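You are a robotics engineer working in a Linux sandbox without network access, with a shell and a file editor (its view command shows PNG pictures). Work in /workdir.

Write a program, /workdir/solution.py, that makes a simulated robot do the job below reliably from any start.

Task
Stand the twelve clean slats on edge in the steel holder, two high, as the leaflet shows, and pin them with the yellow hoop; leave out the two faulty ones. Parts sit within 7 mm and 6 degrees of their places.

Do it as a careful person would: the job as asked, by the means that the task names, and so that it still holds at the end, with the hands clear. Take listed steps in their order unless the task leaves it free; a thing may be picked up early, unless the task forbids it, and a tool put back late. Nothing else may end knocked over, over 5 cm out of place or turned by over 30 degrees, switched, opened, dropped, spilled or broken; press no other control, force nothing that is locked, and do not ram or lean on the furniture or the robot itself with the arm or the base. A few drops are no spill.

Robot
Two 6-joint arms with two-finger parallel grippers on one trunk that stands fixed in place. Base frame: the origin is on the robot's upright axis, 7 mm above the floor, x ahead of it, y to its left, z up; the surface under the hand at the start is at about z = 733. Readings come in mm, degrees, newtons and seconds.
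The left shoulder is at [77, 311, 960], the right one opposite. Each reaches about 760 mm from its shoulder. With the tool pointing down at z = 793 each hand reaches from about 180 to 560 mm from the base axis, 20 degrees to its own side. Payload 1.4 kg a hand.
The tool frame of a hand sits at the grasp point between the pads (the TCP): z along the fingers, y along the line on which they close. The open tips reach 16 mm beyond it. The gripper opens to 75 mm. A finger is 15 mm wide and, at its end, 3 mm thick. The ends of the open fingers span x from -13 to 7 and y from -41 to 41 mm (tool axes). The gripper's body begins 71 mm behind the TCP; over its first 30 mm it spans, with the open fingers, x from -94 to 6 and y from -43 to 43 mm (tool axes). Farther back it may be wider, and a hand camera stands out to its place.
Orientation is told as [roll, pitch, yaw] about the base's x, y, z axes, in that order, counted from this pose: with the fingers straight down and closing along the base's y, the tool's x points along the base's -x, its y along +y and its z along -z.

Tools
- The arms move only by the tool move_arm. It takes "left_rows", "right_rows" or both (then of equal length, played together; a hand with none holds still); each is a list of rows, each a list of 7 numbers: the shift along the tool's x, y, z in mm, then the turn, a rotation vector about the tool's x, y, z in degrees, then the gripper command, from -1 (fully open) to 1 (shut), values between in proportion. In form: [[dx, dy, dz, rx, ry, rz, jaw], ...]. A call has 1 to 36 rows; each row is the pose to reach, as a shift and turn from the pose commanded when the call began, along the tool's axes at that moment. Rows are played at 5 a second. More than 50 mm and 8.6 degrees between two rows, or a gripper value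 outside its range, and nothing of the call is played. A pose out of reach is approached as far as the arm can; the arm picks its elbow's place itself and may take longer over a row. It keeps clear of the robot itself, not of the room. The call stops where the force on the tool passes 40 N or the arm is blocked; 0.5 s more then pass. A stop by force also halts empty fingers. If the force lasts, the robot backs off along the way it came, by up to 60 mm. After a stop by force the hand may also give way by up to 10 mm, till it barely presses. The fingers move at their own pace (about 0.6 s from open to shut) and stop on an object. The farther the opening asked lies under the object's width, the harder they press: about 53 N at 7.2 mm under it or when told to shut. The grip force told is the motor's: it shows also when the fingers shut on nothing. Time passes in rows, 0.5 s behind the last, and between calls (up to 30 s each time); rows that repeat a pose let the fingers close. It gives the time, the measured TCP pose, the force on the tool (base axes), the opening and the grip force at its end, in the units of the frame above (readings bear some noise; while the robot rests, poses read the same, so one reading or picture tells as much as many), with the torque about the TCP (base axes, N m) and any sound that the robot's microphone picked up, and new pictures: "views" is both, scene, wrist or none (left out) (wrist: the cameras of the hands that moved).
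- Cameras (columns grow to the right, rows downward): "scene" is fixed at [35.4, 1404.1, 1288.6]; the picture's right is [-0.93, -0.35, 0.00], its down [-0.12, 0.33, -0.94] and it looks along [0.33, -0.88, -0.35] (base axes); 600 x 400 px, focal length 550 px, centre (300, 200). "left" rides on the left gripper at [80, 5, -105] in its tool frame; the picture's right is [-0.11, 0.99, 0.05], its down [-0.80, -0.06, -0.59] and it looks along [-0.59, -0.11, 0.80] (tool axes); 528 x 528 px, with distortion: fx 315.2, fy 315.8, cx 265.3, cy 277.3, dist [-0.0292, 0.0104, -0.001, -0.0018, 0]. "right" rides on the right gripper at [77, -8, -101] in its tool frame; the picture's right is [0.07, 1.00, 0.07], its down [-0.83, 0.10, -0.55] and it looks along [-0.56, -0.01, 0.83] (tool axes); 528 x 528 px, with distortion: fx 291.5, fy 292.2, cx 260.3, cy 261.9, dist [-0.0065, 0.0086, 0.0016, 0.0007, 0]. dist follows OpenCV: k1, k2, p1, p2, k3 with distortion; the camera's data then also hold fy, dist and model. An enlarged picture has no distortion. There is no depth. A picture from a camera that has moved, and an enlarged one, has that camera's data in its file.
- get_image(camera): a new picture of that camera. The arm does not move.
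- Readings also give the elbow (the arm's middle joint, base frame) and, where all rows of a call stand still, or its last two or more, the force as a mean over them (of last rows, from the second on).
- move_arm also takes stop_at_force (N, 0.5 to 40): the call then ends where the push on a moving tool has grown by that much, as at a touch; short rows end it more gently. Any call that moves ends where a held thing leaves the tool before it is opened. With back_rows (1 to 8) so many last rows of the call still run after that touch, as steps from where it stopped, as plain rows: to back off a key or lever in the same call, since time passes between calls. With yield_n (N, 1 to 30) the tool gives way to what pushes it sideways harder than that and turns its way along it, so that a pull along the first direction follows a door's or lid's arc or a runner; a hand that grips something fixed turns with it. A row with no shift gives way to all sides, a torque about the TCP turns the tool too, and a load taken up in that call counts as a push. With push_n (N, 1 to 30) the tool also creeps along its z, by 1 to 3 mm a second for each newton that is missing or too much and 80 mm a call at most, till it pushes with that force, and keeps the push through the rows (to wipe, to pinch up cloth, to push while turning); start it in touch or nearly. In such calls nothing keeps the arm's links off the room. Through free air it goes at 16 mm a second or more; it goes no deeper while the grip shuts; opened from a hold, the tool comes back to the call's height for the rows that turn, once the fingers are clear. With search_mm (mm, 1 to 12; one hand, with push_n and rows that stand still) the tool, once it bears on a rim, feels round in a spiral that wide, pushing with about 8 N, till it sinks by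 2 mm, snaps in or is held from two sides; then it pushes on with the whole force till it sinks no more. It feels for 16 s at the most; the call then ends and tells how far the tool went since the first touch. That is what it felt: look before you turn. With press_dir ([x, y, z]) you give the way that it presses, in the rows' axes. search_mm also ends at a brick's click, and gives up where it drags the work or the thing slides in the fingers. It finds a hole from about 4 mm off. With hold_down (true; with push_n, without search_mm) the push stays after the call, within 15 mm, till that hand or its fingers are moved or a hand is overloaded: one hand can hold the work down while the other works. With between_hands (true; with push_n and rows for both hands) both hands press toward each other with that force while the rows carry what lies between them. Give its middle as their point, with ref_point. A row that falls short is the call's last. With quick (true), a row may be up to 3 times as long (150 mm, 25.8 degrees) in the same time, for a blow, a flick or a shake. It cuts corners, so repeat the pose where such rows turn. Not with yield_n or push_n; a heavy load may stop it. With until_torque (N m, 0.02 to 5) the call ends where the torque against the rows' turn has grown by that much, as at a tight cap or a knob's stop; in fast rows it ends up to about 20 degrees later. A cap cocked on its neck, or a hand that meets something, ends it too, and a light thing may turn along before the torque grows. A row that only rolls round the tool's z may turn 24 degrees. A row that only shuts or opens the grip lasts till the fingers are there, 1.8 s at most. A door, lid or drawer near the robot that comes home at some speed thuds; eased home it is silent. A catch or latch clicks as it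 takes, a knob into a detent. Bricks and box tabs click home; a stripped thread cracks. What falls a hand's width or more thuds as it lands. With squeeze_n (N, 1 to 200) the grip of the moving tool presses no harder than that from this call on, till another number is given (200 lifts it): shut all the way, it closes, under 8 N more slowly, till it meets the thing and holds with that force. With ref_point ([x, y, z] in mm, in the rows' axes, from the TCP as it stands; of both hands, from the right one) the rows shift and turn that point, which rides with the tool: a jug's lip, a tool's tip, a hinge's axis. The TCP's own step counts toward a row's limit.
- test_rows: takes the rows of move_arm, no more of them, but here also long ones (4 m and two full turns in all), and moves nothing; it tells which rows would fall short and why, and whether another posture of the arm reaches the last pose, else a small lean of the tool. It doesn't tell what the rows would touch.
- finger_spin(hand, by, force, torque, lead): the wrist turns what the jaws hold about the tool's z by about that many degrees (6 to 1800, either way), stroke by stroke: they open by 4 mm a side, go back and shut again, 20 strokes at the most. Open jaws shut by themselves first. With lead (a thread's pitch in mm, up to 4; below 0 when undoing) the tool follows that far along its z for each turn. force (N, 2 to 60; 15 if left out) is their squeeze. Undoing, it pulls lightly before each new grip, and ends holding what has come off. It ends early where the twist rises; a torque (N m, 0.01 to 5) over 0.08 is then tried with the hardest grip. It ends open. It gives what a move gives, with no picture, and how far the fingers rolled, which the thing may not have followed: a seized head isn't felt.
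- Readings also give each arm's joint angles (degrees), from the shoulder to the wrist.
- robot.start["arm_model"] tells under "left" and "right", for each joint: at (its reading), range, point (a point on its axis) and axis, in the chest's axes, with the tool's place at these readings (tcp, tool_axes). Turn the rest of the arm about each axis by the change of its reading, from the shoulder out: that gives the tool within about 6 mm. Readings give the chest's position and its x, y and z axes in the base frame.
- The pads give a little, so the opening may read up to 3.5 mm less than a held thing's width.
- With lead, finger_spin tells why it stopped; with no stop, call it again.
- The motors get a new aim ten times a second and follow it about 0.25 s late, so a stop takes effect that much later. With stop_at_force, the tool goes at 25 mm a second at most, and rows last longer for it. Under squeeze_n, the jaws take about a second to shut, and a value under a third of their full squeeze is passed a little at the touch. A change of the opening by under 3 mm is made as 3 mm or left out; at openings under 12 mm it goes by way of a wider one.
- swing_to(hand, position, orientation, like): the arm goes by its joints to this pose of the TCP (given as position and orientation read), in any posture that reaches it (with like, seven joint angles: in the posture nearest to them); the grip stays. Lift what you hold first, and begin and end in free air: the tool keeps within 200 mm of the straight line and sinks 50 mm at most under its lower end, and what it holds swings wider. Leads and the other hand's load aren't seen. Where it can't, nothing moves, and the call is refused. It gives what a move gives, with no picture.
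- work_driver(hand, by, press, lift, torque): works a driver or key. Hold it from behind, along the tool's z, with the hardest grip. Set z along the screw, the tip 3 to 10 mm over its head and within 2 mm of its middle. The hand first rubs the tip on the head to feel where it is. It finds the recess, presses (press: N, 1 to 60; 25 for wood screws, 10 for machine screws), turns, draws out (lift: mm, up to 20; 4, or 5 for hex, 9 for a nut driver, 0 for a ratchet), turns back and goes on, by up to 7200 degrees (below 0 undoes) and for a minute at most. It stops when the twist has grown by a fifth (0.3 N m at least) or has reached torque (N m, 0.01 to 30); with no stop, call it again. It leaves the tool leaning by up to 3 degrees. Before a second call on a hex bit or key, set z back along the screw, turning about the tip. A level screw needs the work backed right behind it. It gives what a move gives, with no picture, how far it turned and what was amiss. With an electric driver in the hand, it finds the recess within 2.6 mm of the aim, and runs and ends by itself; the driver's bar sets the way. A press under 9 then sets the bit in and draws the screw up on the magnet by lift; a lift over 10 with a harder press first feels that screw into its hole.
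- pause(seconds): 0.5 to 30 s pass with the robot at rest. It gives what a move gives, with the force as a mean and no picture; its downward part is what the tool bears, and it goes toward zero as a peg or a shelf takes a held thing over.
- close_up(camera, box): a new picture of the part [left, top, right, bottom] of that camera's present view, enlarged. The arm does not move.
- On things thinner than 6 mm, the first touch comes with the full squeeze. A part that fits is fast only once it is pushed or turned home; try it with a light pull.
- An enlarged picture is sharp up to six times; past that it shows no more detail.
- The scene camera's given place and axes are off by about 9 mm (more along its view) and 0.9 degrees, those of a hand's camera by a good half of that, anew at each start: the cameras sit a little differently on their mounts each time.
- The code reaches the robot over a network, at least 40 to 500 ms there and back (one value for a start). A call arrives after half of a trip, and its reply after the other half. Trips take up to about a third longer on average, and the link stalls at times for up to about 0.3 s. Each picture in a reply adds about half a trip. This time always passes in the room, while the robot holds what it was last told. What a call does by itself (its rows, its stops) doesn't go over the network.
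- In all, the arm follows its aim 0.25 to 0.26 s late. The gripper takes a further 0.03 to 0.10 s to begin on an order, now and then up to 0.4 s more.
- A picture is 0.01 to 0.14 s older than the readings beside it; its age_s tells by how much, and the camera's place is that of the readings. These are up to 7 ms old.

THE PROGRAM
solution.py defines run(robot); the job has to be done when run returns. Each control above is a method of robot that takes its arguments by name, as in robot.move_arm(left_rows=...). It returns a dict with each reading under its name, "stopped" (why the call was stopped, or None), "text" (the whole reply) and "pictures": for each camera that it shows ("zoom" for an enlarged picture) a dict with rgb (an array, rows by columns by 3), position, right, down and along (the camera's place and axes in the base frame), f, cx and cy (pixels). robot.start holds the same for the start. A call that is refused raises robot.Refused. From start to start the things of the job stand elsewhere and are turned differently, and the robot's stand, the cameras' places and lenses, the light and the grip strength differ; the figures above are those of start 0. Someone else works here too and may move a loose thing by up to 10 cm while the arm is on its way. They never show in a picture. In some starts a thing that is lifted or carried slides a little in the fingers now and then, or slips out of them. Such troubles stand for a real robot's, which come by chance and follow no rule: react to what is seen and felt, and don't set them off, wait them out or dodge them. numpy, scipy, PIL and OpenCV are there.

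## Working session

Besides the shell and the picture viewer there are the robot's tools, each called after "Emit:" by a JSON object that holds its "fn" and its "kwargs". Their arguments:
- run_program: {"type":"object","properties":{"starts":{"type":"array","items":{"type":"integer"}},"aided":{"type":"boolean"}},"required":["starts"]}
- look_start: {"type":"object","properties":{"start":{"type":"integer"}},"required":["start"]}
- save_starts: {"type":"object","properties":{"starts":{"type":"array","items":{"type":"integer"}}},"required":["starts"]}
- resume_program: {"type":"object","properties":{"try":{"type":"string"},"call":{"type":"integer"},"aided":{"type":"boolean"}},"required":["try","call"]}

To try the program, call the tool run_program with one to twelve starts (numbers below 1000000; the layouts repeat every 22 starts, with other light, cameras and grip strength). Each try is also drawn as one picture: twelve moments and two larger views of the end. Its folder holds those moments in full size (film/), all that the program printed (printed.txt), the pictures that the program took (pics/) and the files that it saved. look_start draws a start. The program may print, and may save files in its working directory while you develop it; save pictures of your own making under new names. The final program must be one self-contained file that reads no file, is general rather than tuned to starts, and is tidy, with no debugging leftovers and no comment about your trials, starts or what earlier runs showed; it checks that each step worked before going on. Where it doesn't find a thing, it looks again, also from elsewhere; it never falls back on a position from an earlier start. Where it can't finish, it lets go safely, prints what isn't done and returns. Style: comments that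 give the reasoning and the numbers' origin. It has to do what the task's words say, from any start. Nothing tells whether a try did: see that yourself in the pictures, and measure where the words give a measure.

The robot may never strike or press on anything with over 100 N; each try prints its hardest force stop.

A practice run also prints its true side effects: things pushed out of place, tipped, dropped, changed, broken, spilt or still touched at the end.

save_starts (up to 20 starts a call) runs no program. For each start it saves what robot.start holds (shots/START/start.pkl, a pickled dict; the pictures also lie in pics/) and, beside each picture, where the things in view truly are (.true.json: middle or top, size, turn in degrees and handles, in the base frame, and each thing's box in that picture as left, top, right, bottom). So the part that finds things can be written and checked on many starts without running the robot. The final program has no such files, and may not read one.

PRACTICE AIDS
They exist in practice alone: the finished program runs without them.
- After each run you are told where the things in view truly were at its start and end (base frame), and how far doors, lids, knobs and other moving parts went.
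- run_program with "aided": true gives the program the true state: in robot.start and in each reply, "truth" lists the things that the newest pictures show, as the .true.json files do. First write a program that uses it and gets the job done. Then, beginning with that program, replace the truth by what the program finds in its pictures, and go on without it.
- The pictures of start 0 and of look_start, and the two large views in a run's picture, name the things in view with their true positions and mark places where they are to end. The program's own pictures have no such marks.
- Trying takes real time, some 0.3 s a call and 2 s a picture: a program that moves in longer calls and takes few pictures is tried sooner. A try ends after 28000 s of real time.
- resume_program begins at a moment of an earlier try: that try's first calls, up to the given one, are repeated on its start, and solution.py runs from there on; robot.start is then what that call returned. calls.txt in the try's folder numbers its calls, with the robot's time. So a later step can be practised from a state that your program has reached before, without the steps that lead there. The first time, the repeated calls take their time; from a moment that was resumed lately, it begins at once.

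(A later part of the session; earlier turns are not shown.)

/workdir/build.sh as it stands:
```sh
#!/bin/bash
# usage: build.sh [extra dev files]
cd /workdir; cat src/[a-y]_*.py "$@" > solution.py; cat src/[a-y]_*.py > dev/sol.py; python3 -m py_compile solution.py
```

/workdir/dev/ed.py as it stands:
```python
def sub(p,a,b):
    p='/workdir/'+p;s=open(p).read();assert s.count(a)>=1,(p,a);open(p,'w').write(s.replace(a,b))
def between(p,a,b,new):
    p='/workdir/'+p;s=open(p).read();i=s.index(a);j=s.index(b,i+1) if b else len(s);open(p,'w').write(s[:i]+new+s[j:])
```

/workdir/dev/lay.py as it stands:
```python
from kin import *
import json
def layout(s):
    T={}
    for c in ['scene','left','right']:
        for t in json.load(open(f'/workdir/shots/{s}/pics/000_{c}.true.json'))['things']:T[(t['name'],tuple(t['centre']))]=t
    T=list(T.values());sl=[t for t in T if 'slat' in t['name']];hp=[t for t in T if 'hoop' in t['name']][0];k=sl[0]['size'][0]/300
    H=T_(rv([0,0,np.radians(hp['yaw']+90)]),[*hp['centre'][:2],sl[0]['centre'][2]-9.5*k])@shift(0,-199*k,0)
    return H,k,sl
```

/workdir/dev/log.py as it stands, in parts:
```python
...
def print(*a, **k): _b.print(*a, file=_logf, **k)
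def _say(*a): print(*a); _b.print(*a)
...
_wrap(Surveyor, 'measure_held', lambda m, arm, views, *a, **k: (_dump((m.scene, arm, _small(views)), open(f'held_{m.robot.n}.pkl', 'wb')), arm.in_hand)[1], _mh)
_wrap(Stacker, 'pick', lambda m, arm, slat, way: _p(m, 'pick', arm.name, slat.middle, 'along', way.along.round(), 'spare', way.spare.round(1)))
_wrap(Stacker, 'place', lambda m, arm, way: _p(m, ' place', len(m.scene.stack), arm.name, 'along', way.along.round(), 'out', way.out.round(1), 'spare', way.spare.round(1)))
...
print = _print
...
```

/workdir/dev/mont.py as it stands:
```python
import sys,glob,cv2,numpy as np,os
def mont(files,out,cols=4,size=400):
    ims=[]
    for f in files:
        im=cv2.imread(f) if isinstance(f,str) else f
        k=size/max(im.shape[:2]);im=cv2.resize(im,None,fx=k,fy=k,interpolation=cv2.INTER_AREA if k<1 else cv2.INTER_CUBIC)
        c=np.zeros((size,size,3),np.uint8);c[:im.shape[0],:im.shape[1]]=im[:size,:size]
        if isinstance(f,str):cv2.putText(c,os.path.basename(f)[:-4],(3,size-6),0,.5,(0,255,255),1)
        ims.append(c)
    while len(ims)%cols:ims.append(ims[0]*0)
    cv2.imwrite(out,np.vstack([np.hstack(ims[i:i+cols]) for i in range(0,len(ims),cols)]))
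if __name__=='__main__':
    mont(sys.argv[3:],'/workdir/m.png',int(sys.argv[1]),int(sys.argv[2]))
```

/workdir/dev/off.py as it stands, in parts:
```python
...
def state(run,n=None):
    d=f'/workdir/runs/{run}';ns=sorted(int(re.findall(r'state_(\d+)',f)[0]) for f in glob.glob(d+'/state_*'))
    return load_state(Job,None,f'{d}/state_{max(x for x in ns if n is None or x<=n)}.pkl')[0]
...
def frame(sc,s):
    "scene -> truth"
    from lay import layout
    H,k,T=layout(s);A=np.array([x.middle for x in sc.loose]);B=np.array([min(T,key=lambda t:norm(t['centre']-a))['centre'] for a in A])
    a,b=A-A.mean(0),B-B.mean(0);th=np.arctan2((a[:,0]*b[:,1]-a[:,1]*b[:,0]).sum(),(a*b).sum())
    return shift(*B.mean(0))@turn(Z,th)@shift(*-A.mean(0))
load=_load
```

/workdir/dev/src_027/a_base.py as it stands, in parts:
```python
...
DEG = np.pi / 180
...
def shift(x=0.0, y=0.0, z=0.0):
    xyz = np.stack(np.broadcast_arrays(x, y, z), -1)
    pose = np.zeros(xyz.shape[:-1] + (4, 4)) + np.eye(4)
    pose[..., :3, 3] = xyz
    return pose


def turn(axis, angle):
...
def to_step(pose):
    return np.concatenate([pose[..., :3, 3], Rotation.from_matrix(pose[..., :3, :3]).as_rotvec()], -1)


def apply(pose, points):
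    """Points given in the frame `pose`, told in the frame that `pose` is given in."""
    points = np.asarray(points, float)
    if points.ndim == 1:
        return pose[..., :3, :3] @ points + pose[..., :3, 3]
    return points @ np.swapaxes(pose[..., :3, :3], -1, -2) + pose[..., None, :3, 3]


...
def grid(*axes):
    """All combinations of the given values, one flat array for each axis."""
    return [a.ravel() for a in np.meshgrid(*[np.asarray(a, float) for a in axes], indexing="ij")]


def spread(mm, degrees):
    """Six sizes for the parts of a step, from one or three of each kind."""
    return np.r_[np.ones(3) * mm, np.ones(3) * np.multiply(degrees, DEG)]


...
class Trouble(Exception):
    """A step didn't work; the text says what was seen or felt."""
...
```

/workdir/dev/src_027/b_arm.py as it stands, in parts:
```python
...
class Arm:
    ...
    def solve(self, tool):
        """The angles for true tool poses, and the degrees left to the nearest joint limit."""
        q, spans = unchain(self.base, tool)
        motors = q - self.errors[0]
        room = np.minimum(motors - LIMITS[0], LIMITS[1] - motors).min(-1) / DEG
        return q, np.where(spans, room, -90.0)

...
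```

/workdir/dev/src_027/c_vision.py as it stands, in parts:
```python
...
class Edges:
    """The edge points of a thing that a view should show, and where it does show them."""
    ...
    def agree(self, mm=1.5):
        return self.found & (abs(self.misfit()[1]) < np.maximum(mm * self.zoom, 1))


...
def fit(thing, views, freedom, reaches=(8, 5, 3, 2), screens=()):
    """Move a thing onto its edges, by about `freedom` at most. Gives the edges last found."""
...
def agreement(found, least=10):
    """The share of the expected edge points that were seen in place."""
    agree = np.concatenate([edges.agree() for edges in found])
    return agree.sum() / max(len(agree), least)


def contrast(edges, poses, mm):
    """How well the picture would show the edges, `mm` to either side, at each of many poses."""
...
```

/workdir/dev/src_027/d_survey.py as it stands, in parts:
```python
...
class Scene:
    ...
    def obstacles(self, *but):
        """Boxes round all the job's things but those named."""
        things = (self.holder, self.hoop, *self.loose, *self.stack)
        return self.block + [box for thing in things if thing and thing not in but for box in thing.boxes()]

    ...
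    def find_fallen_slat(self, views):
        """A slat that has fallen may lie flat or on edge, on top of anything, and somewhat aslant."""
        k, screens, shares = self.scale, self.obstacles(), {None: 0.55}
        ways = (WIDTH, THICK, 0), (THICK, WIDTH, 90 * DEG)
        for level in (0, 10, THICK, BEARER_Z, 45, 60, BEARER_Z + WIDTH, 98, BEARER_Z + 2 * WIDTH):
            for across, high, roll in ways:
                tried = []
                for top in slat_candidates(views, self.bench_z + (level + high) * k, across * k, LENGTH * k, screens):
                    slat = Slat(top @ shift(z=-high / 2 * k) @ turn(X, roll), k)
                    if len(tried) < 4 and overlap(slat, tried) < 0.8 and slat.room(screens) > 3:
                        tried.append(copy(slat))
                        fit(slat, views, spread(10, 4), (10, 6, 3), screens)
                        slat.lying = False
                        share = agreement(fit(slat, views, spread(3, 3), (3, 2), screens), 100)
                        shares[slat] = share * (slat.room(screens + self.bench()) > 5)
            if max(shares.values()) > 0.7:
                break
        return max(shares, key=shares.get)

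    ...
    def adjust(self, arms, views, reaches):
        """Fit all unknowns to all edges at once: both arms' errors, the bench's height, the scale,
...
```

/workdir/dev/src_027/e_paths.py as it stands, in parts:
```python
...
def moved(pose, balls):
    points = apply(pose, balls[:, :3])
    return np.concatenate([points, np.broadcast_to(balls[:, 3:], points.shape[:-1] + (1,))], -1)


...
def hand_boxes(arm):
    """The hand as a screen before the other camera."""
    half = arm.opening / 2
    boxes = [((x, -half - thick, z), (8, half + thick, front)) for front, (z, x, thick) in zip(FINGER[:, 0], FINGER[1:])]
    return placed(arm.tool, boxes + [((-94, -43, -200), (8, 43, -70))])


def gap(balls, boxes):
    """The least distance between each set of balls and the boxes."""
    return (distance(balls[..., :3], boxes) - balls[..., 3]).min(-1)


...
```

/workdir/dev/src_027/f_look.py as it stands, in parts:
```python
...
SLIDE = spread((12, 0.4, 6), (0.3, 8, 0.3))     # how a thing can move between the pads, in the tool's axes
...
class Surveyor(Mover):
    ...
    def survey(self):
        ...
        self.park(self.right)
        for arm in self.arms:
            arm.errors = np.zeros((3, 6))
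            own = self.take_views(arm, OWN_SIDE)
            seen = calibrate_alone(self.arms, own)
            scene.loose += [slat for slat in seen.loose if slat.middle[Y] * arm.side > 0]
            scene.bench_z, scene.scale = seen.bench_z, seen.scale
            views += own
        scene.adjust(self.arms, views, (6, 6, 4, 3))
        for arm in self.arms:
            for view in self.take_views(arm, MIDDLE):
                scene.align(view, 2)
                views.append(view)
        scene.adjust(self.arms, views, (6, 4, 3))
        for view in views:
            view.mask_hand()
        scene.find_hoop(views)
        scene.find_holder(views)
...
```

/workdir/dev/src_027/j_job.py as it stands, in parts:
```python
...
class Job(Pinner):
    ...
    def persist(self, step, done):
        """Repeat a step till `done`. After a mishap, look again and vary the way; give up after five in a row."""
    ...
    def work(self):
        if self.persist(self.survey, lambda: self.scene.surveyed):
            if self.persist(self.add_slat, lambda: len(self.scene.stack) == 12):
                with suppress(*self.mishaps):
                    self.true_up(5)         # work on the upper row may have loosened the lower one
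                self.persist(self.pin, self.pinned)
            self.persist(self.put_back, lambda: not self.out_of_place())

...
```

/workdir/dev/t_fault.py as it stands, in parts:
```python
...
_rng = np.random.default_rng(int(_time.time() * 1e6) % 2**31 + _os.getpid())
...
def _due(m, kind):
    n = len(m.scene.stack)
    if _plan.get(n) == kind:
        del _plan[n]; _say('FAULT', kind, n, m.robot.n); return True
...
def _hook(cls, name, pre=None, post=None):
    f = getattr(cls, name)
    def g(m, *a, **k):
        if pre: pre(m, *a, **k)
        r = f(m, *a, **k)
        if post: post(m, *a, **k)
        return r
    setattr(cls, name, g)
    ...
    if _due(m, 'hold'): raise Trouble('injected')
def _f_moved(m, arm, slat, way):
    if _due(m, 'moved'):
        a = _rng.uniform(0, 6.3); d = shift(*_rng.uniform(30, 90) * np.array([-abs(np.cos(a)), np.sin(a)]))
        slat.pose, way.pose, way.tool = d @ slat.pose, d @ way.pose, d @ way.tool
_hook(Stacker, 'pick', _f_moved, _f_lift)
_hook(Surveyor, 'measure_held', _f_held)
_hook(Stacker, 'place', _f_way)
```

```bash
cd /workdir/dev && export OMP_NUM_THREADS=1 OPENBLAS_NUM_THREADS=1 && cat > k3.py <<'E'
from off import *
def search(thing, views, poses, screens, doubt=0.0):
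    score = sum(contrast(Edges(view, thing, screens), poses, 2.5) for view in views)
    thing.pose = poses[np.argmax(score - doubt)]
def measure_held(self, arm, views):
    screens = self.scene.obstacles(arm.held) + hand_boxes(arm)
    freedom = (SLIDE.reshape(2, 3) @ arm.in_hand[:3, :3] ** 2).ravel()
    unmoved, turned = copy(arm.held), copy(arm.held)
    unmoved.pose = turned.pose = arm.tool @ arm.in_hand
    out, pitch = grid(np.arange(-21, 22, 1.5), np.arange(-30, 31, 1) * DEG)
    across = np.cross([0, 1, 0], arm.in_hand[:3, X])
    search(turned, views, arm.tool @ turn(Y, pitch) @ shift(*np.outer(across, out)) @ arm.in_hand, screens, abs(out) / 20)
    seen = {slat: sum(edges.agree().sum() for edges in fit(slat, views, freedom, (5, 3), screens)) for slat in (unmoved, turned)}
    slat = turned if seen[turned] > seen[unmoved] + 3 else unmoved
    along = np.arange(-30, 31, 2)
    search(slat, views, slat.pose @ shift(along), screens, abs(along) / 20)
    if agreement(fit(slat, views, freedom, (3, 2), screens)) < 0.35:
        return False
    arm.in_hand = inv(arm.tool) @ slat.pose
    return True
rng=np.random.default_rng(1)
files=sorted(glob.glob('/workdir/runs/027_*/held_*.pkl'))
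part=int(sys.argv[1]);files=files[part::2]
res={'g':[0,0,0],'t':[0,0,0]};t0=time.time()
for f in files:
    sc,arm,views=load(f)
    for v in views: v.rgb=v.rgb.astype(np.float32)
    m=Job.__new__(Job);m.scene=sc;first=arm.in_hand
    if not m.measure_held(arm,views): print('base fail',f);continue
    true=arm.in_hand;kind='g' if arm.opening>30 else 't'
    for i in range(5):
        d=(rng.uniform(-15,15),rng.uniform(-2,9),rng.uniform(-26,26))
        arm.in_hand=inv(shift(d[0],0,d[1])@turn(Y,d[2]*DEG))@true if i else first
        ok=measure_held(m,arm,views)
        e=to_step(inv(true)@arm.in_hand)/spread(1,1)
        bad=(kind=='t' and abs(e[0])>(4 if i else 1.5)) or norm(e[1:3])>2 or norm(e[3:])>1.5
        res[kind][0 if ok and not bad else 1 if ok else 2]+=1
        if bad: print(kind,i,f[14:],np.array(d),ok,e)
print(res,time.time()-t0)
E
(python3 k3.py 0 > /tmp/a0 & python3 k3.py 1 > /tmp/a1; wait); tail -n 25 /tmp/a0 /tmp/a1
```

```text
==> /tmp/a0 <==
g 4 027_start108/held_76.pkl [-13.3   3.6   6.4] True [-25.2   0.   -8.1  -0.   -5.1   0. ]
g 4 027_start96/held_365.pkl [ 5.4  1.8 25. ] False [ -3.2   0.1  36.6  -0.  -25.    0.1]
g 2 027_start99/held_310.pkl [-8.3  4.  24.3] True [-16.   -0.    4.5   0.    1.9  -0.1]
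{'g': [717, 2, 1], 't': [0, 0, 0]} 26.93367886543274

==> /tmp/a1 <==
t 0 027_start100/held_135.pkl [-1.4 -0.5 -5. ] True [-13.2  -0.1  -0.1   0.   -0.    0.1]
t 2 027_start100/held_135.pkl [-6.6  3.3 25. ] True [-13.2  -0.1  -0.2   0.    0.    0. ]
t 3 027_start100/held_135.pkl [13.8  6.   2.1] True [-13.2  -0.1  -0.1   0.1   0.    0. ]
t 4 027_start100/held_135.pkl [-6.7 -0.2 24.4] True [-13.2  -0.1  -0.2   0.    0.    0. ]
t 0 027_start100/held_242.pkl [-14.3   5.4  21.8] True [-8.4 -0.1 -0.2  0.1 -0.   0. ]
t 2 027_start100/held_242.pkl [ -7.6   6.5 -15. ] True [-8.4 -0.  -0.2  0.1 -0.1  0.1]
t 4 027_start100/held_242.pkl [-10.1   2.1  -9.5] True [-9.2 -0.1 -0.2  0.1 -0.1  0.1]
t 0 027_start102/held_110.pkl [10.  -1.4 17. ] True [ 8.  -0.  -0.1  0.   0.  -0.1]
t 1 027_start102/held_110.pkl [9.4 8.2 8.5] True [ 0.1  5.8  0.1  0.   0.  -3. ]
t 2 027_start102/held_110.pkl [-10.2   2.9  -3.1] True [ 8.1 -0.1 -0.1  0.   0.1 -0.1]
t 3 027_start102/held_110.pkl [4.  2.2 9.1] True [ 8.1 -0.1 -0.1  0.1  0.1 -0.1]
t 4 027_start102/held_110.pkl [-8.9  1.9  2.3] True [ 8.1 -0.1 -0.1  0.1  0.1 -0.1]
t 2 027_start102/held_137.pkl [13.3  6.9 24.9] True [20.2 -0.  -0.1  0.   0.1 -0. ]
t 4 027_start102/held_84.pkl [14.8 -1.5 17. ] True [22.7 -0.1 -0.1  0.1  0.  -0.1]
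t 0 027_start105/held_266.pkl [-0.8  4.3 -7.1] True [ 4.  -0.  -0.1  0.   0.  -0.1]
t 2 027_start105/held_266.pkl [13.1 -1.8 19. ] True [ 4.9 -0.  -0.1  0.   0.  -0. ]
t 3 027_start105/held_266.pkl [13.9  4.  24.3] True [ 4.8 -0.  -0.1  0.   0.  -0. ]
t 0 027_start105/held_293.pkl [ -1.    5.5 -13.8] True [-3.6  0.  -0.   0.   0.   0. ]
t 3 027_start107/held_306.pkl [ 10.6  -0.3 -20.6] True [20.8  0.1  0.   0.1  0.   0. ]
t 4 027_start107/held_306.pkl [10.6  4.7 24.8] True [21.1  0.   0.   0.1  0.   0. ]
t 4 027_start96/held_270.pkl [-8.7  3.6 -9.4] True [-13.4  -0.2  -0.2   0.2   0.   -0.1]
t 0 027_start96/held_318.pkl [3.7 4.4 9.7] True [ 1.6 -0.1 -0.1 -0.   0.1 -0.1]
{'g': [0, 0, 0], 't': [698, 22, 0]} 33.04000473022461
```

```bash
cd /workdir && python3 dev/mont.py 3 440 runs/027_start100/ov0135h_0.jpg runs/027_start102/ov0110h_0.jpg runs/027_start107/ov0306h_0.jpg runs/027_start100/ov0242h_0.jpg runs/027_start102/ov0084h_0.jpg runs/027_start105/ov0266h_0.jpg
```

```text
(no output)
```

View /workdir/m.png

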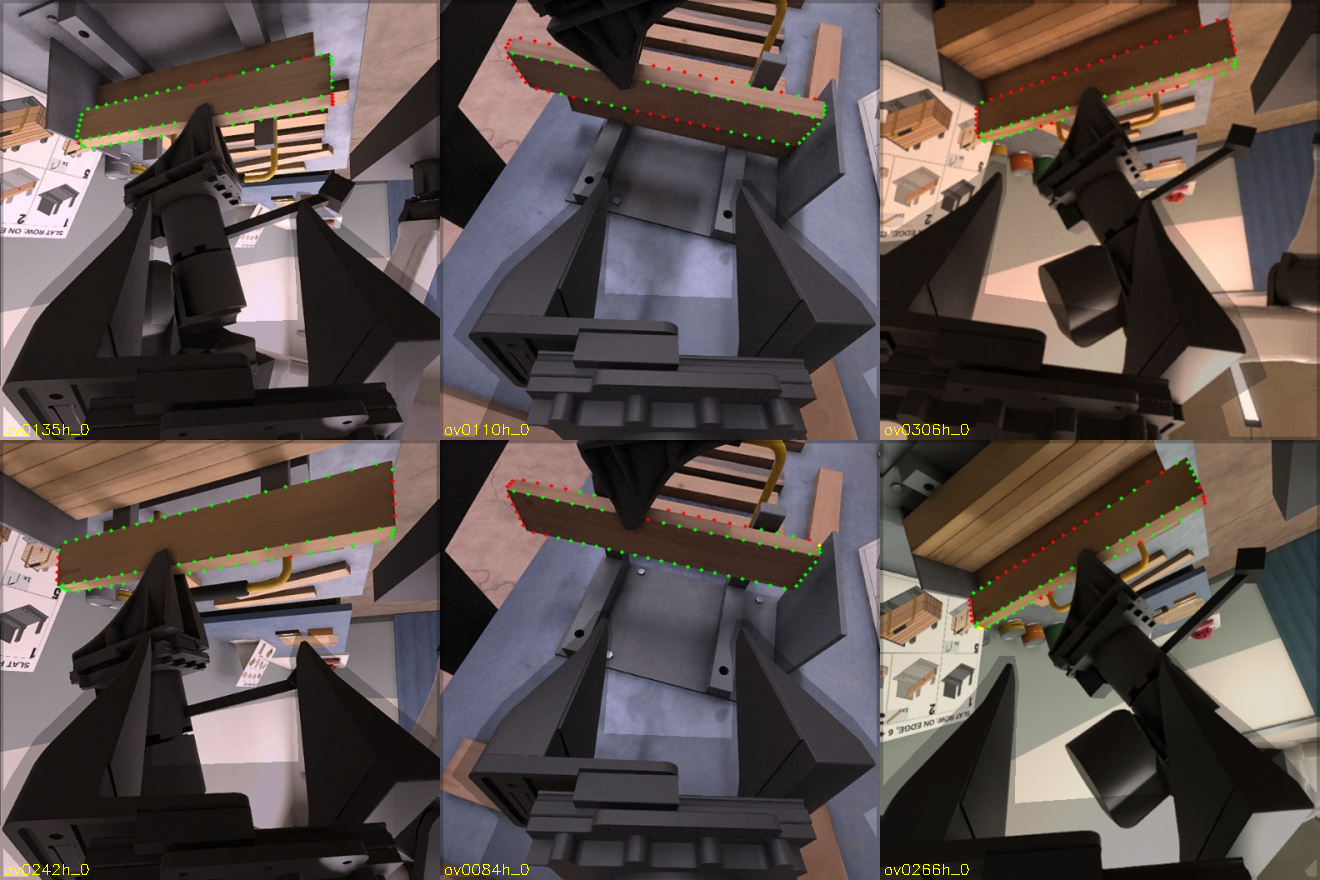

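```bash
cd /workdir && python3 - <<'E'
import sys;sys.path.insert(0,'dev')
from ed import *
sub('src/d_survey.py',"if max(shares.values()) > 0.7:\n                break","if max(shares.values()) > 0.8:\n                break")
sub('src/f_look.py',"""        scene.adjust(self.arms, views, (6, 6, 4, 3))
""","""        if len(scene.loose) < 4:
            raise Trouble("too few slats show to calibrate the arms by")
        scene.adjust(self.arms, views, (6, 6, 4, 3))
""")
between('dev/t_fault.py','def _f_moved','_hook(Stacker, \'pick\'','''def _f_moved(m, arm, slat, way):
    if _due(m, 'moved'):
        for _ in range(300):
            a = _rng.uniform(0, 6.3); d = shift(*_rng.uniform(30, 100) * np.array([-abs(np.cos(a)), np.sin(a)]))
            if gap(moved(d @ slat.pose, slat.balls), m.scene.obstacles(slat)) > 10 and arm.solve(d @ way.tool @ shift(z=-50))[1] > 2:
                slat.pose, way.pose, way.tool = d @ slat.pose, d @ way.pose, d @ way.tool; _say('  by', d[:2, 3]); break
''')
E
printf 'lift lift meet meet above way hold moved\n1 7\n' > dev/faults.txt; ./build.sh dev/hook.py dev/log.py dev/t_fault.py
```

```text
(no output)
```

Emit:
{"fn": "run_program", "kwargs": {"starts": [109,110,111,112,113,114,115,116,117,118]}}

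```text
start 109: the program ran to its end; ended at 1167 s after 640 calls; force stops 0; side effects: none; picture: runs/028_start109/film.png
truly, at the start (base frame, mm): clean slat middle [439.0, 171.0, 753.0], turned -7.0 degrees; clean slat middle [432.0, 247.0, 753.0], turned -2.0 degrees; clean slat middle [424.0, 406.0, 753.0], turned 5.0 degrees; clean slat middle [450.0, 521.0, 753.0], turned -7.0 degrees; clean slat middle [476.0, 627.0, 753.0], turned 10.0 degrees; clean slat middle [453.0, -170.0, 753.0], turned -13.0 degrees; clean slat middle [417.0, -259.0, 753.0], turned -1.0 degrees; clean slat middle [414.0, -330.0, 753.0], turned 0.0 degrees; clean slat middle [431.0, -510.0, 753.0], turned -17.0 degrees; clean slat middle [400.0, -604.0, 753.0], turned 166.0 degrees; clean slat middle [657.0, 221.0, 753.0], turned -91.0 degrees; clean slat middle [639.0, -357.0, 753.0], turned -95.0 degrees; yellow keeper hoop middle [436.0, 105.0, 831.0], turned -92.0 degrees; blue-grey slat middle [444.0, 329.0, 753.0], turned 1.0 degrees; knot-ridden slat middle [433.0, -407.0, 753.0], turned -3.0 degrees
truly, at the end (base frame, mm): clean slat middle [430.0, -72.0, 797.0], turned -2.0 degrees; clean slat middle [431.0, -32.0, 843.0], turned -2.0 degrees; clean slat middle [431.0, -53.0, 843.0], turned -2.0 degrees; clean slat middle [434.0, 27.0, 797.0], turned -2.0 degrees; clean slat middle [434.0, 27.0, 843.0], turned -2.0 degrees; clean slat middle [433.0, 7.0, 843.0], turned 178.0 degrees; clean slat middle [430.0, -73.0, 843.0], turned 178.0 degrees; clean slat middle [432.0, -12.0, 843.0], turned 178.0 degrees; yellow keeper hoop middle [429.0, -93.0, 832.0], turned -92.0 degrees; knot-ridden slat middle [434.0, -409.0, 753.0], turned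 -3.0 degrees; blue-grey slat middle [443.0, 329.0, 753.0], turned 1.0 degrees
FAULT lift 3 150
Mishap: injected add_slat>_f_lift>_drop
FAULT moved 7 317
  by [-57.5 -20.3]
Mishap: the slat isn't where it was add_slat>pick>sight
Done: twelve slats stand in the holder, pinned. 
real 842 cpu 78

start 110: the program ran to its end; ended at 1169 s after 592 calls; force stops 0; side effects: none; picture: runs/028_start110/film.png
truly, at the start (base frame, mm): clean slat middle [461.0, 176.0, 742.0], turned -7.0 degrees; clean slat middle [492.0, 266.0, 742.0], turned 3.0 degrees; clean slat middle [518.0, 409.0, 742.0], turned -7.0 degrees; clean slat middle [572.0, 521.0, 742.0], turned 2.0 degrees; clean slat middle [533.0, 618.0, 742.0], turned 1.0 degrees; clean slat middle [414.0, -125.0, 742.0], turned -5.0 degrees; clean slat middle [357.0, -212.0, 742.0], turned 7.0 degrees; clean slat middle [356.0, -304.0, 742.0], turned -3.0 degrees; clean slat middle [390.0, -490.0, 742.0], turned -24.0 degrees; clean slat middle [318.0, -574.0, 742.0], turned -15.0 degrees; clean slat middle [697.0, 283.0, 742.0], turned -93.0 degrees; clean slat middle [631.0, -150.0, 742.0], turned 79.0 degrees; yellow keeper hoop middle [444.0, 128.0, 816.0], turned -99.0 degrees; knot-ridden slat middle [382.0, -380.0, 742.0], turned -9.0 degrees; blue-grey slat middle [474.0, 351.0, 742.0], turned -8.0 degrees
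truly, at the end (base frame, mm): clean slat middle [423.0, -26.0, 784.0], turned -9.0 degrees; clean slat middle [425.0, -8.0, 784.0], turned -9.0 degrees; clean slat middle [420.0, -43.0, 784.0], turned -9.0 degrees; clean slat middle [426.0, -7.0, 827.0], turned -9.0 degrees; clean slat middle [423.0, -25.0, 827.0], turned -9.0 degrees; clean slat middle [434.0, 47.0, 784.0], turned -9.0 degrees; clean slat middle [431.0, 29.0, 784.0], turned -9.0 degrees; clean slat middle [428.0, 11.0, 784.0], turned -9.0 degrees; clean slat middle [431.0, 29.0, 827.0], turned -9.0 degrees; clean slat middle [428.0, 11.0, 827.0], turned -9.0 degrees; clean slat middle [420.0, -43.0, 827.0], turned -9.0 degrees; clean slat middle [433.0, 47.0, 827.0], turned 171.0 degrees; yellow keeper hoop middle [418.0, -58.0, 817.0], turned -99.0 degrees; knot-ridden slat middle [382.0, -380.0, 742.0], turned -9.0 degrees; blue-grey slat middle [471.0, 352.0, 742.0], turned -7.0 degrees
FAULT moved 1 92
  by [-58.2  35.3]
Mishap: the slat isn't where it was add_slat>pick>sight
FAULT way 7 321
Mishap: injected add_slat>_f_way>_drop
Done: twelve slats stand in the holder, pinned. 
real 781 cpu 71

start 111: the program ran to its end; ended at 1232 s after 640 calls; force stops 0; side effects: none; picture: runs/028_start111/film.png
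truly, at the start (base frame, mm): clean slat middle [450.0, 266.0, 745.0], turned 6.0 degrees; clean slat middle [386.0, 355.0, 745.0], turned 6.0 degrees; clean slat middle [379.0, 503.0, 745.0], turned 2.0 degrees; clean slat middle [414.0, 595.0, 745.0], turned 12.0 degrees; clean slat middle [449.0, 711.0, 745.0], turned 174.0 degrees; clean slat middle [481.0, -85.0, 745.0], turned 3.0 degrees; clean slat middle [448.0, -157.0, 745.0], turned 7.0 degrees; clean slat middle [501.0, -244.0, 745.0], turned 5.0 degrees; clean slat middle [478.0, -387.0, 745.0], turned 5.0 degrees; clean slat middle [464.0, -501.0, 745.0], turned 3.0 degrees; clean slat middle [683.0, 524.0, 745.0], turned -70.0 degrees; clean slat middle [696.0, -185.0, 745.0], turned -92.0 degrees; yellow keeper hoop middle [444.0, 200.0, 822.0], turned -86.0 degrees; blue-grey slat middle [425.0, 424.0, 745.0], turned 5.0 degrees; knot-ridden slat middle [491.0, -310.0, 745.0], turned 3.0 degrees
truly, at the end (base frame, mm): clean slat middle [453.0, 63.0, 789.0], turned 4.0 degrees; clean slat middle [454.0, 44.0, 789.0], turned 4.0 degrees; clean slat middle [456.0, 25.0, 789.0], turned 4.0 degrees; clean slat middle [453.0, 63.0, 834.0], turned 4.0 degrees; clean slat middle [454.0, 44.0, 834.0], turned -176.0 degrees; clean slat middle [449.0, 120.0, 789.0], turned 4.0 degrees; clean slat middle [450.0, 101.0, 789.0], turned 4.0 degrees; clean slat middle [452.0, 82.0, 789.0], turned 4.0 degrees; clean slat middle [449.0, 120.0, 834.0], turned 4.0 degrees; clean slat middle [450.0, 101.0, 834.0], turned 4.0 degrees; clean slat middle [455.0, 25.0, 834.0], turned -176.0 degrees; clean slat middle [452.0, 82.0, 834.0], turned 4.0 degrees; yellow keeper hoop middle [457.0, 9.0, 823.0], turned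 -86.0 degrees; blue-grey slat middle [422.0, 422.0, 745.0], turned 4.0 degrees; knot-ridden slat middle [495.0, -308.0, 745.0], turned 4.0 degrees
FAULT moved 1 98
  by [-21.2  82.5]
Mishap: the slat isn't where it was add_slat>pick>sight
FAULT meet 8 376
Mishap: injected add_slat>hand_over>_f_held>_drop
Done: twelve slats stand in the holder, pinned. 
real 827 cpu 68

start 112: the program ran to its end; ended at 1096 s after 580 calls; force stops 0; side effects: none; picture: runs/028_start112/film.png
truly, at the start (base frame, mm): clean slat middle [386.0, 219.0, 740.0], turned 14.0 degrees; clean slat middle [351.0, 314.0, 740.0], turned 14.0 degrees; clean slat middle [315.0, 472.0, 740.0], turned 5.0 degrees; clean slat middle [430.0, 569.0, 740.0], turned 8.0 degrees; clean slat middle [249.0, 665.0, 740.0], turned 2.0 degrees; clean slat middle [468.0, -98.0, 740.0], turned 10.0 degrees; clean slat middle [470.0, -175.0, 740.0], turned 6.0 degrees; clean slat middle [490.0, -263.0, 740.0], turned 15.0 degrees; clean slat middle [504.0, -419.0, 740.0], turned 7.0 degrees; clean slat middle [745.0, -455.0, 740.0], turned -156.0 degrees; clean slat middle [615.0, 193.0, 740.0], turned 95.0 degrees; clean slat middle [711.0, -160.0, 740.0], turned -81.0 degrees; yellow keeper hoop middle [383.0, 163.0, 819.0], turned -77.0 degrees; blue-grey slat middle [330.0, 381.0, 740.0], turned 14.0 degrees; knot-ridden slat middle [509.0, -334.0, 740.0], turned 12.0 degrees
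truly, at the end (base frame, mm): clean slat middle [421.0, -10.0, 784.0], turned 13.0 degrees; clean slat middle [413.0, 29.0, 831.0], turned 13.0 degrees; clean slat middle [417.0, 10.0, 831.0], turned 13.0 degrees; clean slat middle [422.0, -9.0, 831.0], turned 13.0 degrees; clean slat middle [400.0, 86.0, 784.0], turned 13.0 degrees; clean slat middle [400.0, 86.0, 831.0], turned 13.0 degrees; clean slat middle [404.0, 67.0, 831.0], turned -167.0 degrees; clean slat middle [409.0, 48.0, 831.0], turned -167.0 degrees; yellow keeper hoop middle [426.0, -28.0, 820.0], turned -77.0 degrees; blue-grey slat middle [330.0, 381.0, 740.0], turned 14.0 degrees; knot-ridden slat middle [505.0, -335.0, 740.0], turned 12.0 degrees
FAULT lift 3 150
Mishap: injected add_slat>_f_lift>_drop
FAULT meet 8 366
Mishap: injected add_slat>hand_over>_f_held>_drop
Done: twelve slats stand in the holder, pinned. 
real 759 cpu 76

start 113: the program ran to its end; ended at 492 s after 263 calls; force stops 0; side effects: none; picture: runs/028_start113/film.png
truly, at the start (base frame, mm): clean slat middle [482.0, 185.0, 752.0], turned 0.0 degrees; clean slat middle [474.0, 264.0, 752.0], turned -1.0 degrees; clean slat middle [514.0, 415.0, 752.0], turned 5.0 degrees; clean slat middle [501.0, 492.0, 752.0], turned 0.0 degrees; clean slat middle [494.0, 612.0, 752.0], turned 162.0 degrees; clean slat middle [500.0, -164.0, 752.0], turned -5.0 degrees; clean slat middle [502.0, -240.0, 752.0], turned -2.0 degrees; clean slat middle [490.0, -330.0, 752.0], turned 1.0 degrees; clean slat middle [560.0, -489.0, 752.0], turned -1.0 degrees; clean slat middle [470.0, -613.0, 752.0], turned -177.0 degrees; clean slat middle [725.0, 334.0, 752.0], turned -91.0 degrees; clean slat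 middle [706.0, -87.0, 752.0], turned 96.0 degrees; yellow keeper hoop middle [496.0, 116.0, 830.0], turned -89.0 degrees; blue-grey slat middle [489.0, 340.0, 752.0], turned 2.0 degrees; knot-ridden slat middle [516.0, -405.0, 752.0], turned 4.0 degrees
truly, at the end (base frame, mm): clean slat middle [461.0, -277.0, 765.0], turned 20.0 degrees; clean slat middle [474.0, 264.0, 752.0], turned -1.0 degrees; clean slat middle [514.0, 415.0, 752.0], turned 5.0 degrees; clean slat middle [501.0, 492.0, 752.0], turned 0.0 degrees; clean slat middle [494.0, 612.0, 752.0], turned 162.0 degrees; clean slat middle [496.0, 37.0, 796.0], turned 1.0 degrees; clean slat middle [497.0, 18.0, 796.0], turned 1.0 degrees; clean slat middle [497.0, -2.0, 796.0], turned 1.0 degrees; clean slat middle [560.0, -489.0, 752.0], turned -1.0 degrees; clean slat middle [470.0, -613.0, 752.0], turned -177.0 degrees; clean slat middle [725.0, 334.0, 752.0], turned -91.0 degrees; clean slat middle [706.0, -87.0, 752.0], turned 96.0 degrees; yellow keeper hoop middle [496.0, 116.0, 830.0], turned -89.0 degrees; blue-grey slat middle [489.0, 340.0, 752.0], turned 2.0 degrees; knot-ridden slat middle [516.0, -405.0, 752.0], turned 4.0 degrees; slat row leaflet middle [889.0, 30.0, 877.0], turned -86.0 degrees
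FAULT hold 3 176
Mishap: injected add_slat>_f_way
EXC AttributeError("'Options' object has no attribute 'along'") work>persist>add_slat><lambda>
real 355 cpu 48

start 114: the program ran to its end; ended at 1390 s after 638 calls; force stops 0; side effects: none; picture: runs/028_start114/film.png
truly, at the start (base frame, mm): clean slat middle [498.0, 213.0, 754.0], turned -2.0 degrees; clean slat middle [478.0, 289.0, 754.0], turned 0.0 degrees; clean slat middle [486.0, 437.0, 754.0], turned 0.0 degrees; clean slat middle [508.0, 534.0, 754.0], turned 9.0 degrees; clean slat middle [531.0, 642.0, 754.0], turned -175.0 degrees; clean slat middle [484.0, -161.0, 754.0], turned 3.0 degrees; clean slat middle [485.0, -227.0, 754.0], turned 2.0 degrees; clean slat middle [507.0, -295.0, 754.0], turned 4.0 degrees; clean slat middle [467.0, -455.0, 754.0], turned -8.0 degrees; clean slat middle [509.0, -572.0, 754.0], turned 14.0 degrees; clean slat middle [743.0, 358.0, 754.0], turned -90.0 degrees; clean slat middle [706.0, -233.0, 754.0], turned -86.0 degrees; yellow keeper hoop middle [485.0, 138.0, 832.0], turned -90.0 degrees; knot-ridden slat middle [496.0, -373.0, 754.0], turned -1.0 degrees; blue-grey slat middle [483.0, 363.0, 754.0], turned 1.0 degrees
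truly, at the end (base frame, mm): clean slat middle [484.0, -38.0, 798.0], turned 0.0 degrees; clean slat middle [484.0, 2.0, 844.0], turned 0.0 degrees; clean slat middle [484.0, -18.0, 844.0], turned 180.0 degrees; clean slat middle [485.0, 60.0, 798.0], turned 0.0 degrees; clean slat middle [484.0, 60.0, 844.0], turned 0.0 degrees; clean slat middle [485.0, 41.0, 844.0], turned 0.0 degrees; clean slat middle [484.0, -37.0, 844.0], turned 0.0 degrees; clean slat middle [485.0, 21.0, 844.0], turned 0.0 degrees; yellow keeper hoop middle [484.0, -54.0, 833.0], turned -90.0 degrees; blue-grey slat middle [491.0, 364.0, 754.0], turned 1.0 degrees; knot-ridden slat middle [500.0, -371.0, 754.0], turned -1.0 degrees
FAULT lift 3 155
Mishap: injected add_slat>_f_lift>_drop
FAULT above 9 417
Mishap: injected add_slat>place>_f_held>_drop
Done: twelve slats stand in the holder, pinned. 
real 905 cpu 72

start 115: the program ran to its end; ended at 1245 s after 645 calls; force stops 0; side effects: none; picture: runs/028_start115/film.png
truly, at the start (base frame, mm): clean slat middle [453.0, 290.0, 749.0], turned 1.0 degrees; clean slat middle [456.0, 370.0, 749.0], turned 3.0 degrees; clean slat middle [454.0, 517.0, 749.0], turned -2.0 degrees; clean slat middle [458.0, 632.0, 749.0], turned -2.0 degrees; clean slat middle [433.0, 733.0, 749.0], turned -175.0 degrees; clean slat middle [444.0, -45.0, 749.0], turned -1.0 degrees; clean slat middle [442.0, -124.0, 749.0], turned -2.0 degrees; clean slat middle [456.0, -206.0, 749.0], turned -8.0 degrees; clean slat middle [447.0, -382.0, 749.0], turned 0.0 degrees; clean slat middle [505.0, -470.0, 749.0], turned 11.0 degrees; clean slat middle [674.0, 375.0, 749.0], turned -83.0 degrees; clean slat middle [705.0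, -200.0, 749.0], turned -87.0 degrees; yellow keeper hoop middle [462.0, 211.0, 830.0], turned -88.0 degrees; knot-ridden slat middle [500.0, -300.0, 749.0], turned -2.0 degrees; blue-grey slat middle [452.0, 436.0, 749.0], turned 2.0 degrees
truly, at the end (base frame, mm): clean slat middle [465.0, 71.0, 794.0], turned 2.0 degrees; clean slat middle [465.0, 51.0, 794.0], turned 2.0 degrees; clean slat middle [465.0, 31.0, 794.0], turned 2.0 degrees; clean slat middle [465.0, 74.0, 842.0], turned 2.0 degrees; clean slat middle [465.0, 54.0, 842.0], turned -178.0 degrees; clean slat middle [463.0, 112.0, 794.0], turned 2.0 degrees; clean slat middle [463.0, 134.0, 794.0], turned 2.0 degrees; clean slat middle [464.0, 91.0, 794.0], turned 2.0 degrees; clean slat middle [463.0, 134.0, 842.0], turned 2.0 degrees; clean slat middle [463.0, 114.0, 842.0], turned 2.0 degrees; clean slat middle [466.0, 34.0, 842.0], turned -178.0 degrees; clean slat middle [464.0, 94.0, 842.0], turned 2.0 degrees; yellow keeper hoop middle [466.0, 14.0, 831.0], turned -88.0 degrees; blue-grey slat middle [453.0, 436.0, 749.0], turned 3.0 degrees; knot-ridden slat middle [505.0, -300.0, 749.0], turned -2.0 degrees
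FAULT meet 1 105
Mishap: injected add_slat>hand_over>_f_held>_drop
FAULT moved 7 329
  by [-91.2 -16.4]
Mishap: the slat isn't where it was add_slat>pick>sight
Done: twelve slats stand in the holder, pinned. 
real 886 cpu 76

start 116: the program ran to its end; ended at 1178 s after 507 calls; force stops 0; side effects: row knotty was pushed out of place; picture: runs/028_start116/film.png
truly, at the start (base frame, mm): clean slat middle [434.0, 364.0, 746.0], turned 8.0 degrees; clean slat middle [398.0, 449.0, 746.0], turned 13.0 degrees; clean slat middle [391.0, 608.0, 746.0], turned 17.0 degrees; clean slat middle [387.0, 694.0, 746.0], turned 18.0 degrees; clean slat middle [369.0, 762.0, 746.0], turned 16.0 degrees; clean slat middle [466.0, 26.0, 746.0], turned 14.0 degrees; clean slat middle [477.0, -59.0, 746.0], turned 9.0 degrees; clean slat middle [471.0, -133.0, 746.0], turned 5.0 degrees; clean slat middle [540.0, -285.0, 746.0], turned 13.0 degrees; clean slat middle [699.0, -371.0, 746.0], turned 11.0 degrees; clean slat middle [648.0, 576.0, 746.0], turned -78.0 degrees; clean slat middle [765.0, -118.0, 746.0], turned -62.0 degrees; yellow keeper hoop middle [455.0, 306.0, 823.0], turned -82.0 degrees; knot-ridden slat middle [539.0, -199.0, 746.0], turned 7.0 degrees; blue-grey slat middle [420.0, 528.0, 746.0], turned 9.0 degrees
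truly, at the end (base frame, mm): clean slat middle [476.0, 151.0, 789.0], turned 8.0 degrees; clean slat middle [474.0, 170.0, 789.0], turned 8.0 degrees; clean slat middle [479.0, 132.0, 789.0], turned 8.0 degrees; clean slat middle [498.0, -2.0, 759.0], turned 8.0 degrees; clean slat middle [369.0, 762.0, 746.0], turned 16.0 degrees; clean slat middle [466.0, 228.0, 789.0], turned 8.0 degrees; clean slat middle [468.0, 209.0, 789.0], turned 8.0 degrees; clean slat middle [471.0, 190.0, 789.0], turned 8.0 degrees; clean slat middle [466.0, 228.0, 835.0], turned 8.0 degrees; clean slat middle [468.0, 209.0, 835.0], turned 8.0 degrees; clean slat middle [648.0, 576.0, 746.0], turned -78.0 degrees; clean slat middle [471.0, 190.0, 835.0], turned -172.0 degrees; yellow keeper hoop middle [455.0, 306.0, 823.0], turned -82.0 degrees; blue-grey slat middle [420.0, 528.0, 746.0], turned 9.0 degrees; knot-ridden slat middle [518.0, -259.0, 746.0], turned 7.0 degrees
FAULT lift 1 99
Mishap: injected add_slat>_f_lift>_drop
FAULT hold 9 420
Mishap: injected add_slat>_f_way
EXC AttributeError("'Options' object has no attribute 'along'") work>persist>add_slat><lambda>
real 707 cpu 71

start 117: the program ran to its end; ended at 1144 s after 581 calls; force stops 0; side effects: none; picture: runs/028_start117/film.png
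truly, at the start (base frame, mm): clean slat middle [452.0, 99.0, 750.0], turned 3.0 degrees; clean slat middle [479.0, 198.0, 750.0], turned 2.0 degrees; clean slat middle [463.0, 343.0, 750.0], turned 3.0 degrees; clean slat middle [506.0, 435.0, 750.0], turned -8.0 degrees; clean slat middle [517.0, 517.0, 750.0], turned -178.0 degrees; clean slat middle [450.0, -221.0, 750.0], turned 3.0 degrees; clean slat middle [451.0, -318.0, 750.0], turned -10.0 degrees; clean slat middle [442.0, -400.0, 750.0], turned -4.0 degrees; clean slat middle [548.0, -704.0, 750.0], turned -21.0 degrees; clean slat middle [499.0, -546.0, 750.0], turned 178.0 degrees; clean slat middle [672.0, 89.0, 750.0], turned -90.0 degrees; clean slat middle [681.0, -380.0, 750.0], turned -95.0 degrees; yellow keeper hoop middle [467.0, 45.0, 821.0], turned -93.0 degrees; knot-ridden slat middle [448.0, -469.0, 750.0], turned -3.0 degrees; blue-grey slat middle [475.0, 274.0, 750.0], turned 5.0 degrees
truly, at the end (base frame, mm): clean slat middle [461.0, -109.0, 790.0], turned -3.0 degrees; clean slat middle [460.0, -127.0, 790.0], turned -3.0 degrees; clean slat middle [462.0, -92.0, 832.0], turned -3.0 degrees; clean slat middle [460.0, -109.0, 832.0], turned 177.0 degrees; clean slat middle [464.0, -38.0, 790.0], turned -3.0 degrees; clean slat middle [464.0, -56.0, 832.0], turned -3.0 degrees; clean slat middle [464.0, -39.0, 832.0], turned 177.0 degrees; clean slat middle [459.0, -127.0, 832.0], turned -3.0 degrees; clean slat middle [463.0, -74.0, 832.0], turned 177.0 degrees; yellow keeper hoop middle [459.0, -141.0, 822.0], turned -93.0 degrees; knot-ridden slat middle [448.0, -469.0, 750.0], turned -3.0 degrees; blue-grey slat middle [475.0, 274.0, 750.0], turned 5.0 degrees
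FAULT meet 1 102
Mishap: injected add_slat>hand_over>_f_held>_drop
FAULT moved 9 381
  by [-23.3 -31.4]
Mishap: the slat isn't where it was add_slat>pick>sight
Done: twelve slats stand in the holder, pinned. 
real 768 cpu 72

start 118: the program ran to its end; ended at 1203 s after 595 calls; force stops 0; side effects: none; picture: runs/028_start118/film.png
truly, at the start (base frame, mm): clean slat middle [434.0, 267.0, 758.0], turned 8.0 degrees; clean slat middle [458.0, 342.0, 758.0], turned 8.0 degrees; clean slat middle [424.0, 503.0, 758.0], turned 6.0 degrees; clean slat middle [396.0, 596.0, 758.0], turned 8.0 degrees; clean slat middle [558.0, 752.0, 758.0], turned -171.0 degrees; clean slat middle [516.0, -65.0, 758.0], turned 15.0 degrees; clean slat middle [522.0, -154.0, 758.0], turned 8.0 degrees; clean slat middle [489.0, -228.0, 758.0], turned 8.0 degrees; clean slat middle [495.0, -398.0, 758.0], turned 3.0 degrees; clean slat middle [704.0, -461.0, 758.0], turned 20.0 degrees; clean slat middle [718.0, 501.0, 758.0], turned 84.0 degrees; clean slat middle [738.0, -209.0, 758.0], turned -80.0 degrees; yellow keeper hoop middle [457.0, 200.0, 838.0], turned -84.0 degrees; knot-ridden slat middle [528.0, -307.0, 758.0], turned 6.0 degrees; blue-grey slat middle [429.0, 418.0, 758.0], turned 10.0 degrees
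truly, at the end (base frame, mm): clean slat middle [472.0, 64.0, 803.0], turned 7.0 degrees; clean slat middle [474.0, 44.0, 803.0], turned 7.0 degrees; clean slat middle [476.0, 24.0, 803.0], turned 7.0 degrees; clean slat middle [472.0, 64.0, 850.0], turned 6.0 degrees; clean slat middle [474.0, 45.0, 850.0], turned -174.0 degrees; clean slat middle [465.0, 123.0, 803.0], turned 6.0 degrees; clean slat middle [467.0, 103.0, 803.0], turned 7.0 degrees; clean slat middle [469.0, 84.0, 803.0], turned 7.0 degrees; clean slat middle [464.0, 123.0, 850.0], turned 6.0 degrees; clean slat middle [467.0, 104.0, 850.0], turned 6.0 degrees; clean slat middle [476.0, 25.0, 850.0], turned -174.0 degrees; clean slat middle [469.0, 84.0, 850.0], turned -174.0 degrees; yellow keeper hoop middle [478.0, 9.0, 839.0], turned -84.0 degrees; blue-grey slat middle [429.0, 418.0, 758.0], turned 10.0 degrees; knot-ridden slat middle [528.0, -306.0, 758.0], turned 6.0 degrees
FAULT lift 1 98
Mishap: injected add_slat>_f_lift>_drop
FAULT lift 7 320
Mishap: injected add_slat>_f_lift>_drop
Done: twelve slats stand in the holder, pinned. 
real 821 cpu 69
```

```bash
cd /workdir && cat dev/t_resume.py dev/resume.txt dev/resume_do.py; python3 - <<'E'
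import sys;sys.path.insert(0,'dev')
from ed import *
sub('dev/log.py',"slat.middle, 'along', way.along.round(), 'spare'","slat.middle, 'along', np.round(getattr(way, 'along', 999)), 'spare'")
E
for s in 113 116; do grep -A8 'FAULT hold' runs/028_start$s/log.txt | cut -c1-220; ls runs/028_start$s | grep state | tr '\n' ' '; done
```

```text
# ---- dev: go on from a saved state that matches robot.start ----
import glob as _glob
def _find_state(robot):
    R = robot.robot if isinstance(robot, Logged) else robot
    for f in open('/workdir/dev/resume.txt').read().split():
        d = _load(f)[0]
        if abs(d['reply']['time'] - R.start['time']) < 40 and norm(np.subtract(d['reply']['left_position'], R.start['left_position'])) + norm(np.subtract(d['reply']['right_position'], R.start['right_position'])) < 6:
            job = load_state(Job, R, f)[0]
            job.reply = R.start
            for arm in job.arms: arm.read(R.start)
            print('resumed', f)
            return job
    raise SystemExit('no state')
def run(robot):
    job = _find_state(robot)
    exec(open('/workdir/dev/resume_do.py').read(), globals(), {'job': job})
    for _ in range(3):
        with suppress(*job.mishaps):
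            job.clear_hands()
            break
    print("Not done: " + "; ".join(job.undone()) if job.undone() else "Done")
/workdir/runs/022_start66/state_449.pkl
/workdir/runs/022_start67/state_439.pkl
/workdir/runs/022_start68/state_442.pkl
/workdir/runs/022_start69/state_512.pkl
/workdir/runs/022_start70/state_483.pkl
/workdir/runs/022_start71/state_528.pkl
/workdir/runs/022_start72/state_489.pkl
/workdir/runs/022_start73/state_436.pkl
/workdir/runs/022_start74/state_487.pkl
/workdir/runs/022_start75/state_458.pkl
/workdir/runs/022_start76/state_449.pkl
/workdir/runs/022_start84/state_507.pkl
job.work()
FAULT hold 3 176
Mishap: injected
  @ add_slat>_f_way
 176   324 RECOVER
 178   331 put down right
 191   352   seen 3 None 0.23 64
 193   354   seen 2 [-3.4  0.7  0.1  0.1 -0.1  0.5] 0.96 54
           update gone [] new [] missing 1
           update gone [] new [] missing 1
state_126.pkl state_161.pkl state_263.pkl state_67.pkl state_93.pkl FAULT hold 9 420
Mishap: injected
  @ add_slat>_f_way
 420   975 RECOVER
 422   981 put down right
 435  1008   seen 9 None 0.29 48
 437  1010   seen 8 [ 0.4  0.1 -0.4  0.1  0.2  0. ] 1.0 36
           update gone [] new [] missing 1
           update gone [] new [] missing 1
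state_164.pkl state_190.pkl state_216.pkl state_243.pkl state_278.pkl state_305.pkl state_330.pkl state_354.pkl state_406.pkl state_507.pkl state_67.pkl state_93.pkl 
```

```bash
cd /workdir && printf '/workdir/runs/028_start113/state_263.pkl\n/workdir/runs/028_start116/state_507.pkl\n' > dev/resume.txt && cat > dev/resume_do.py <<'E'
n = len(job.scene.stack)
if n > 8: job.work()
else: job.persist(job.add_slat, lambda job=job, n=n: len(job.scene.stack) > n)
E
./build.sh dev/hook.py dev/t_resume.py dev/log.py; cd dev; export OMP_NUM_THREADS=1 OPENBLAS_NUM_THREADS=1; cat > k4.py <<'E'
from off import *
from lay import layout
out=[]
for d in sorted(glob.glob('/workdir/runs/02[25678]_*')):
    run=d.split('/')[-1];s=int(run.split('start')[1])
    try:
        n=min(int(re.findall(r'state_(\d+)',f)[0]) for f in glob.glob(d+'/state_*'));m=state(run,n)
    except Exception as e: continue
    H,k,T=layout(s%22);F=frame(m.scene,s%22)
    out.append((s,round(max(min(norm((apply(F,x.middle)-t['centre'])[:2]) for t in T) for x in m.scene.loose))))
print(out)
E
python3 k4.py
```

```text
[(66, 2), (67, 2), (68, 2), (69, 1), (70, 3), (71, 2), (72, 1), (73, 2), (74, 2), (75, 2), (76, 1), (84, 1), (106, 2), (37, 2), (77, 2), (78, 1), (79, 1), (80, 20), (81, 3), (82, 2), (83, 2), (85, 2), (86, 1), (87, 3), (88, 2), (89, 1), (90, 1), (91, 2), (92, 3), (93, 1), (94, 2), (95, 2), (100, 1), (101, 1), (102, 1), (103, 2), (104, 1), (105, 1), (107, 2), (108, 1), (96, 2), (97, 2), (98, 2), (99, 1), (109, 2), (110, 2), (111, 2), (112, 1), (113, 1), (114, 3), (115, 1), (116, 1), (117, 1), (118, 2)]
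```

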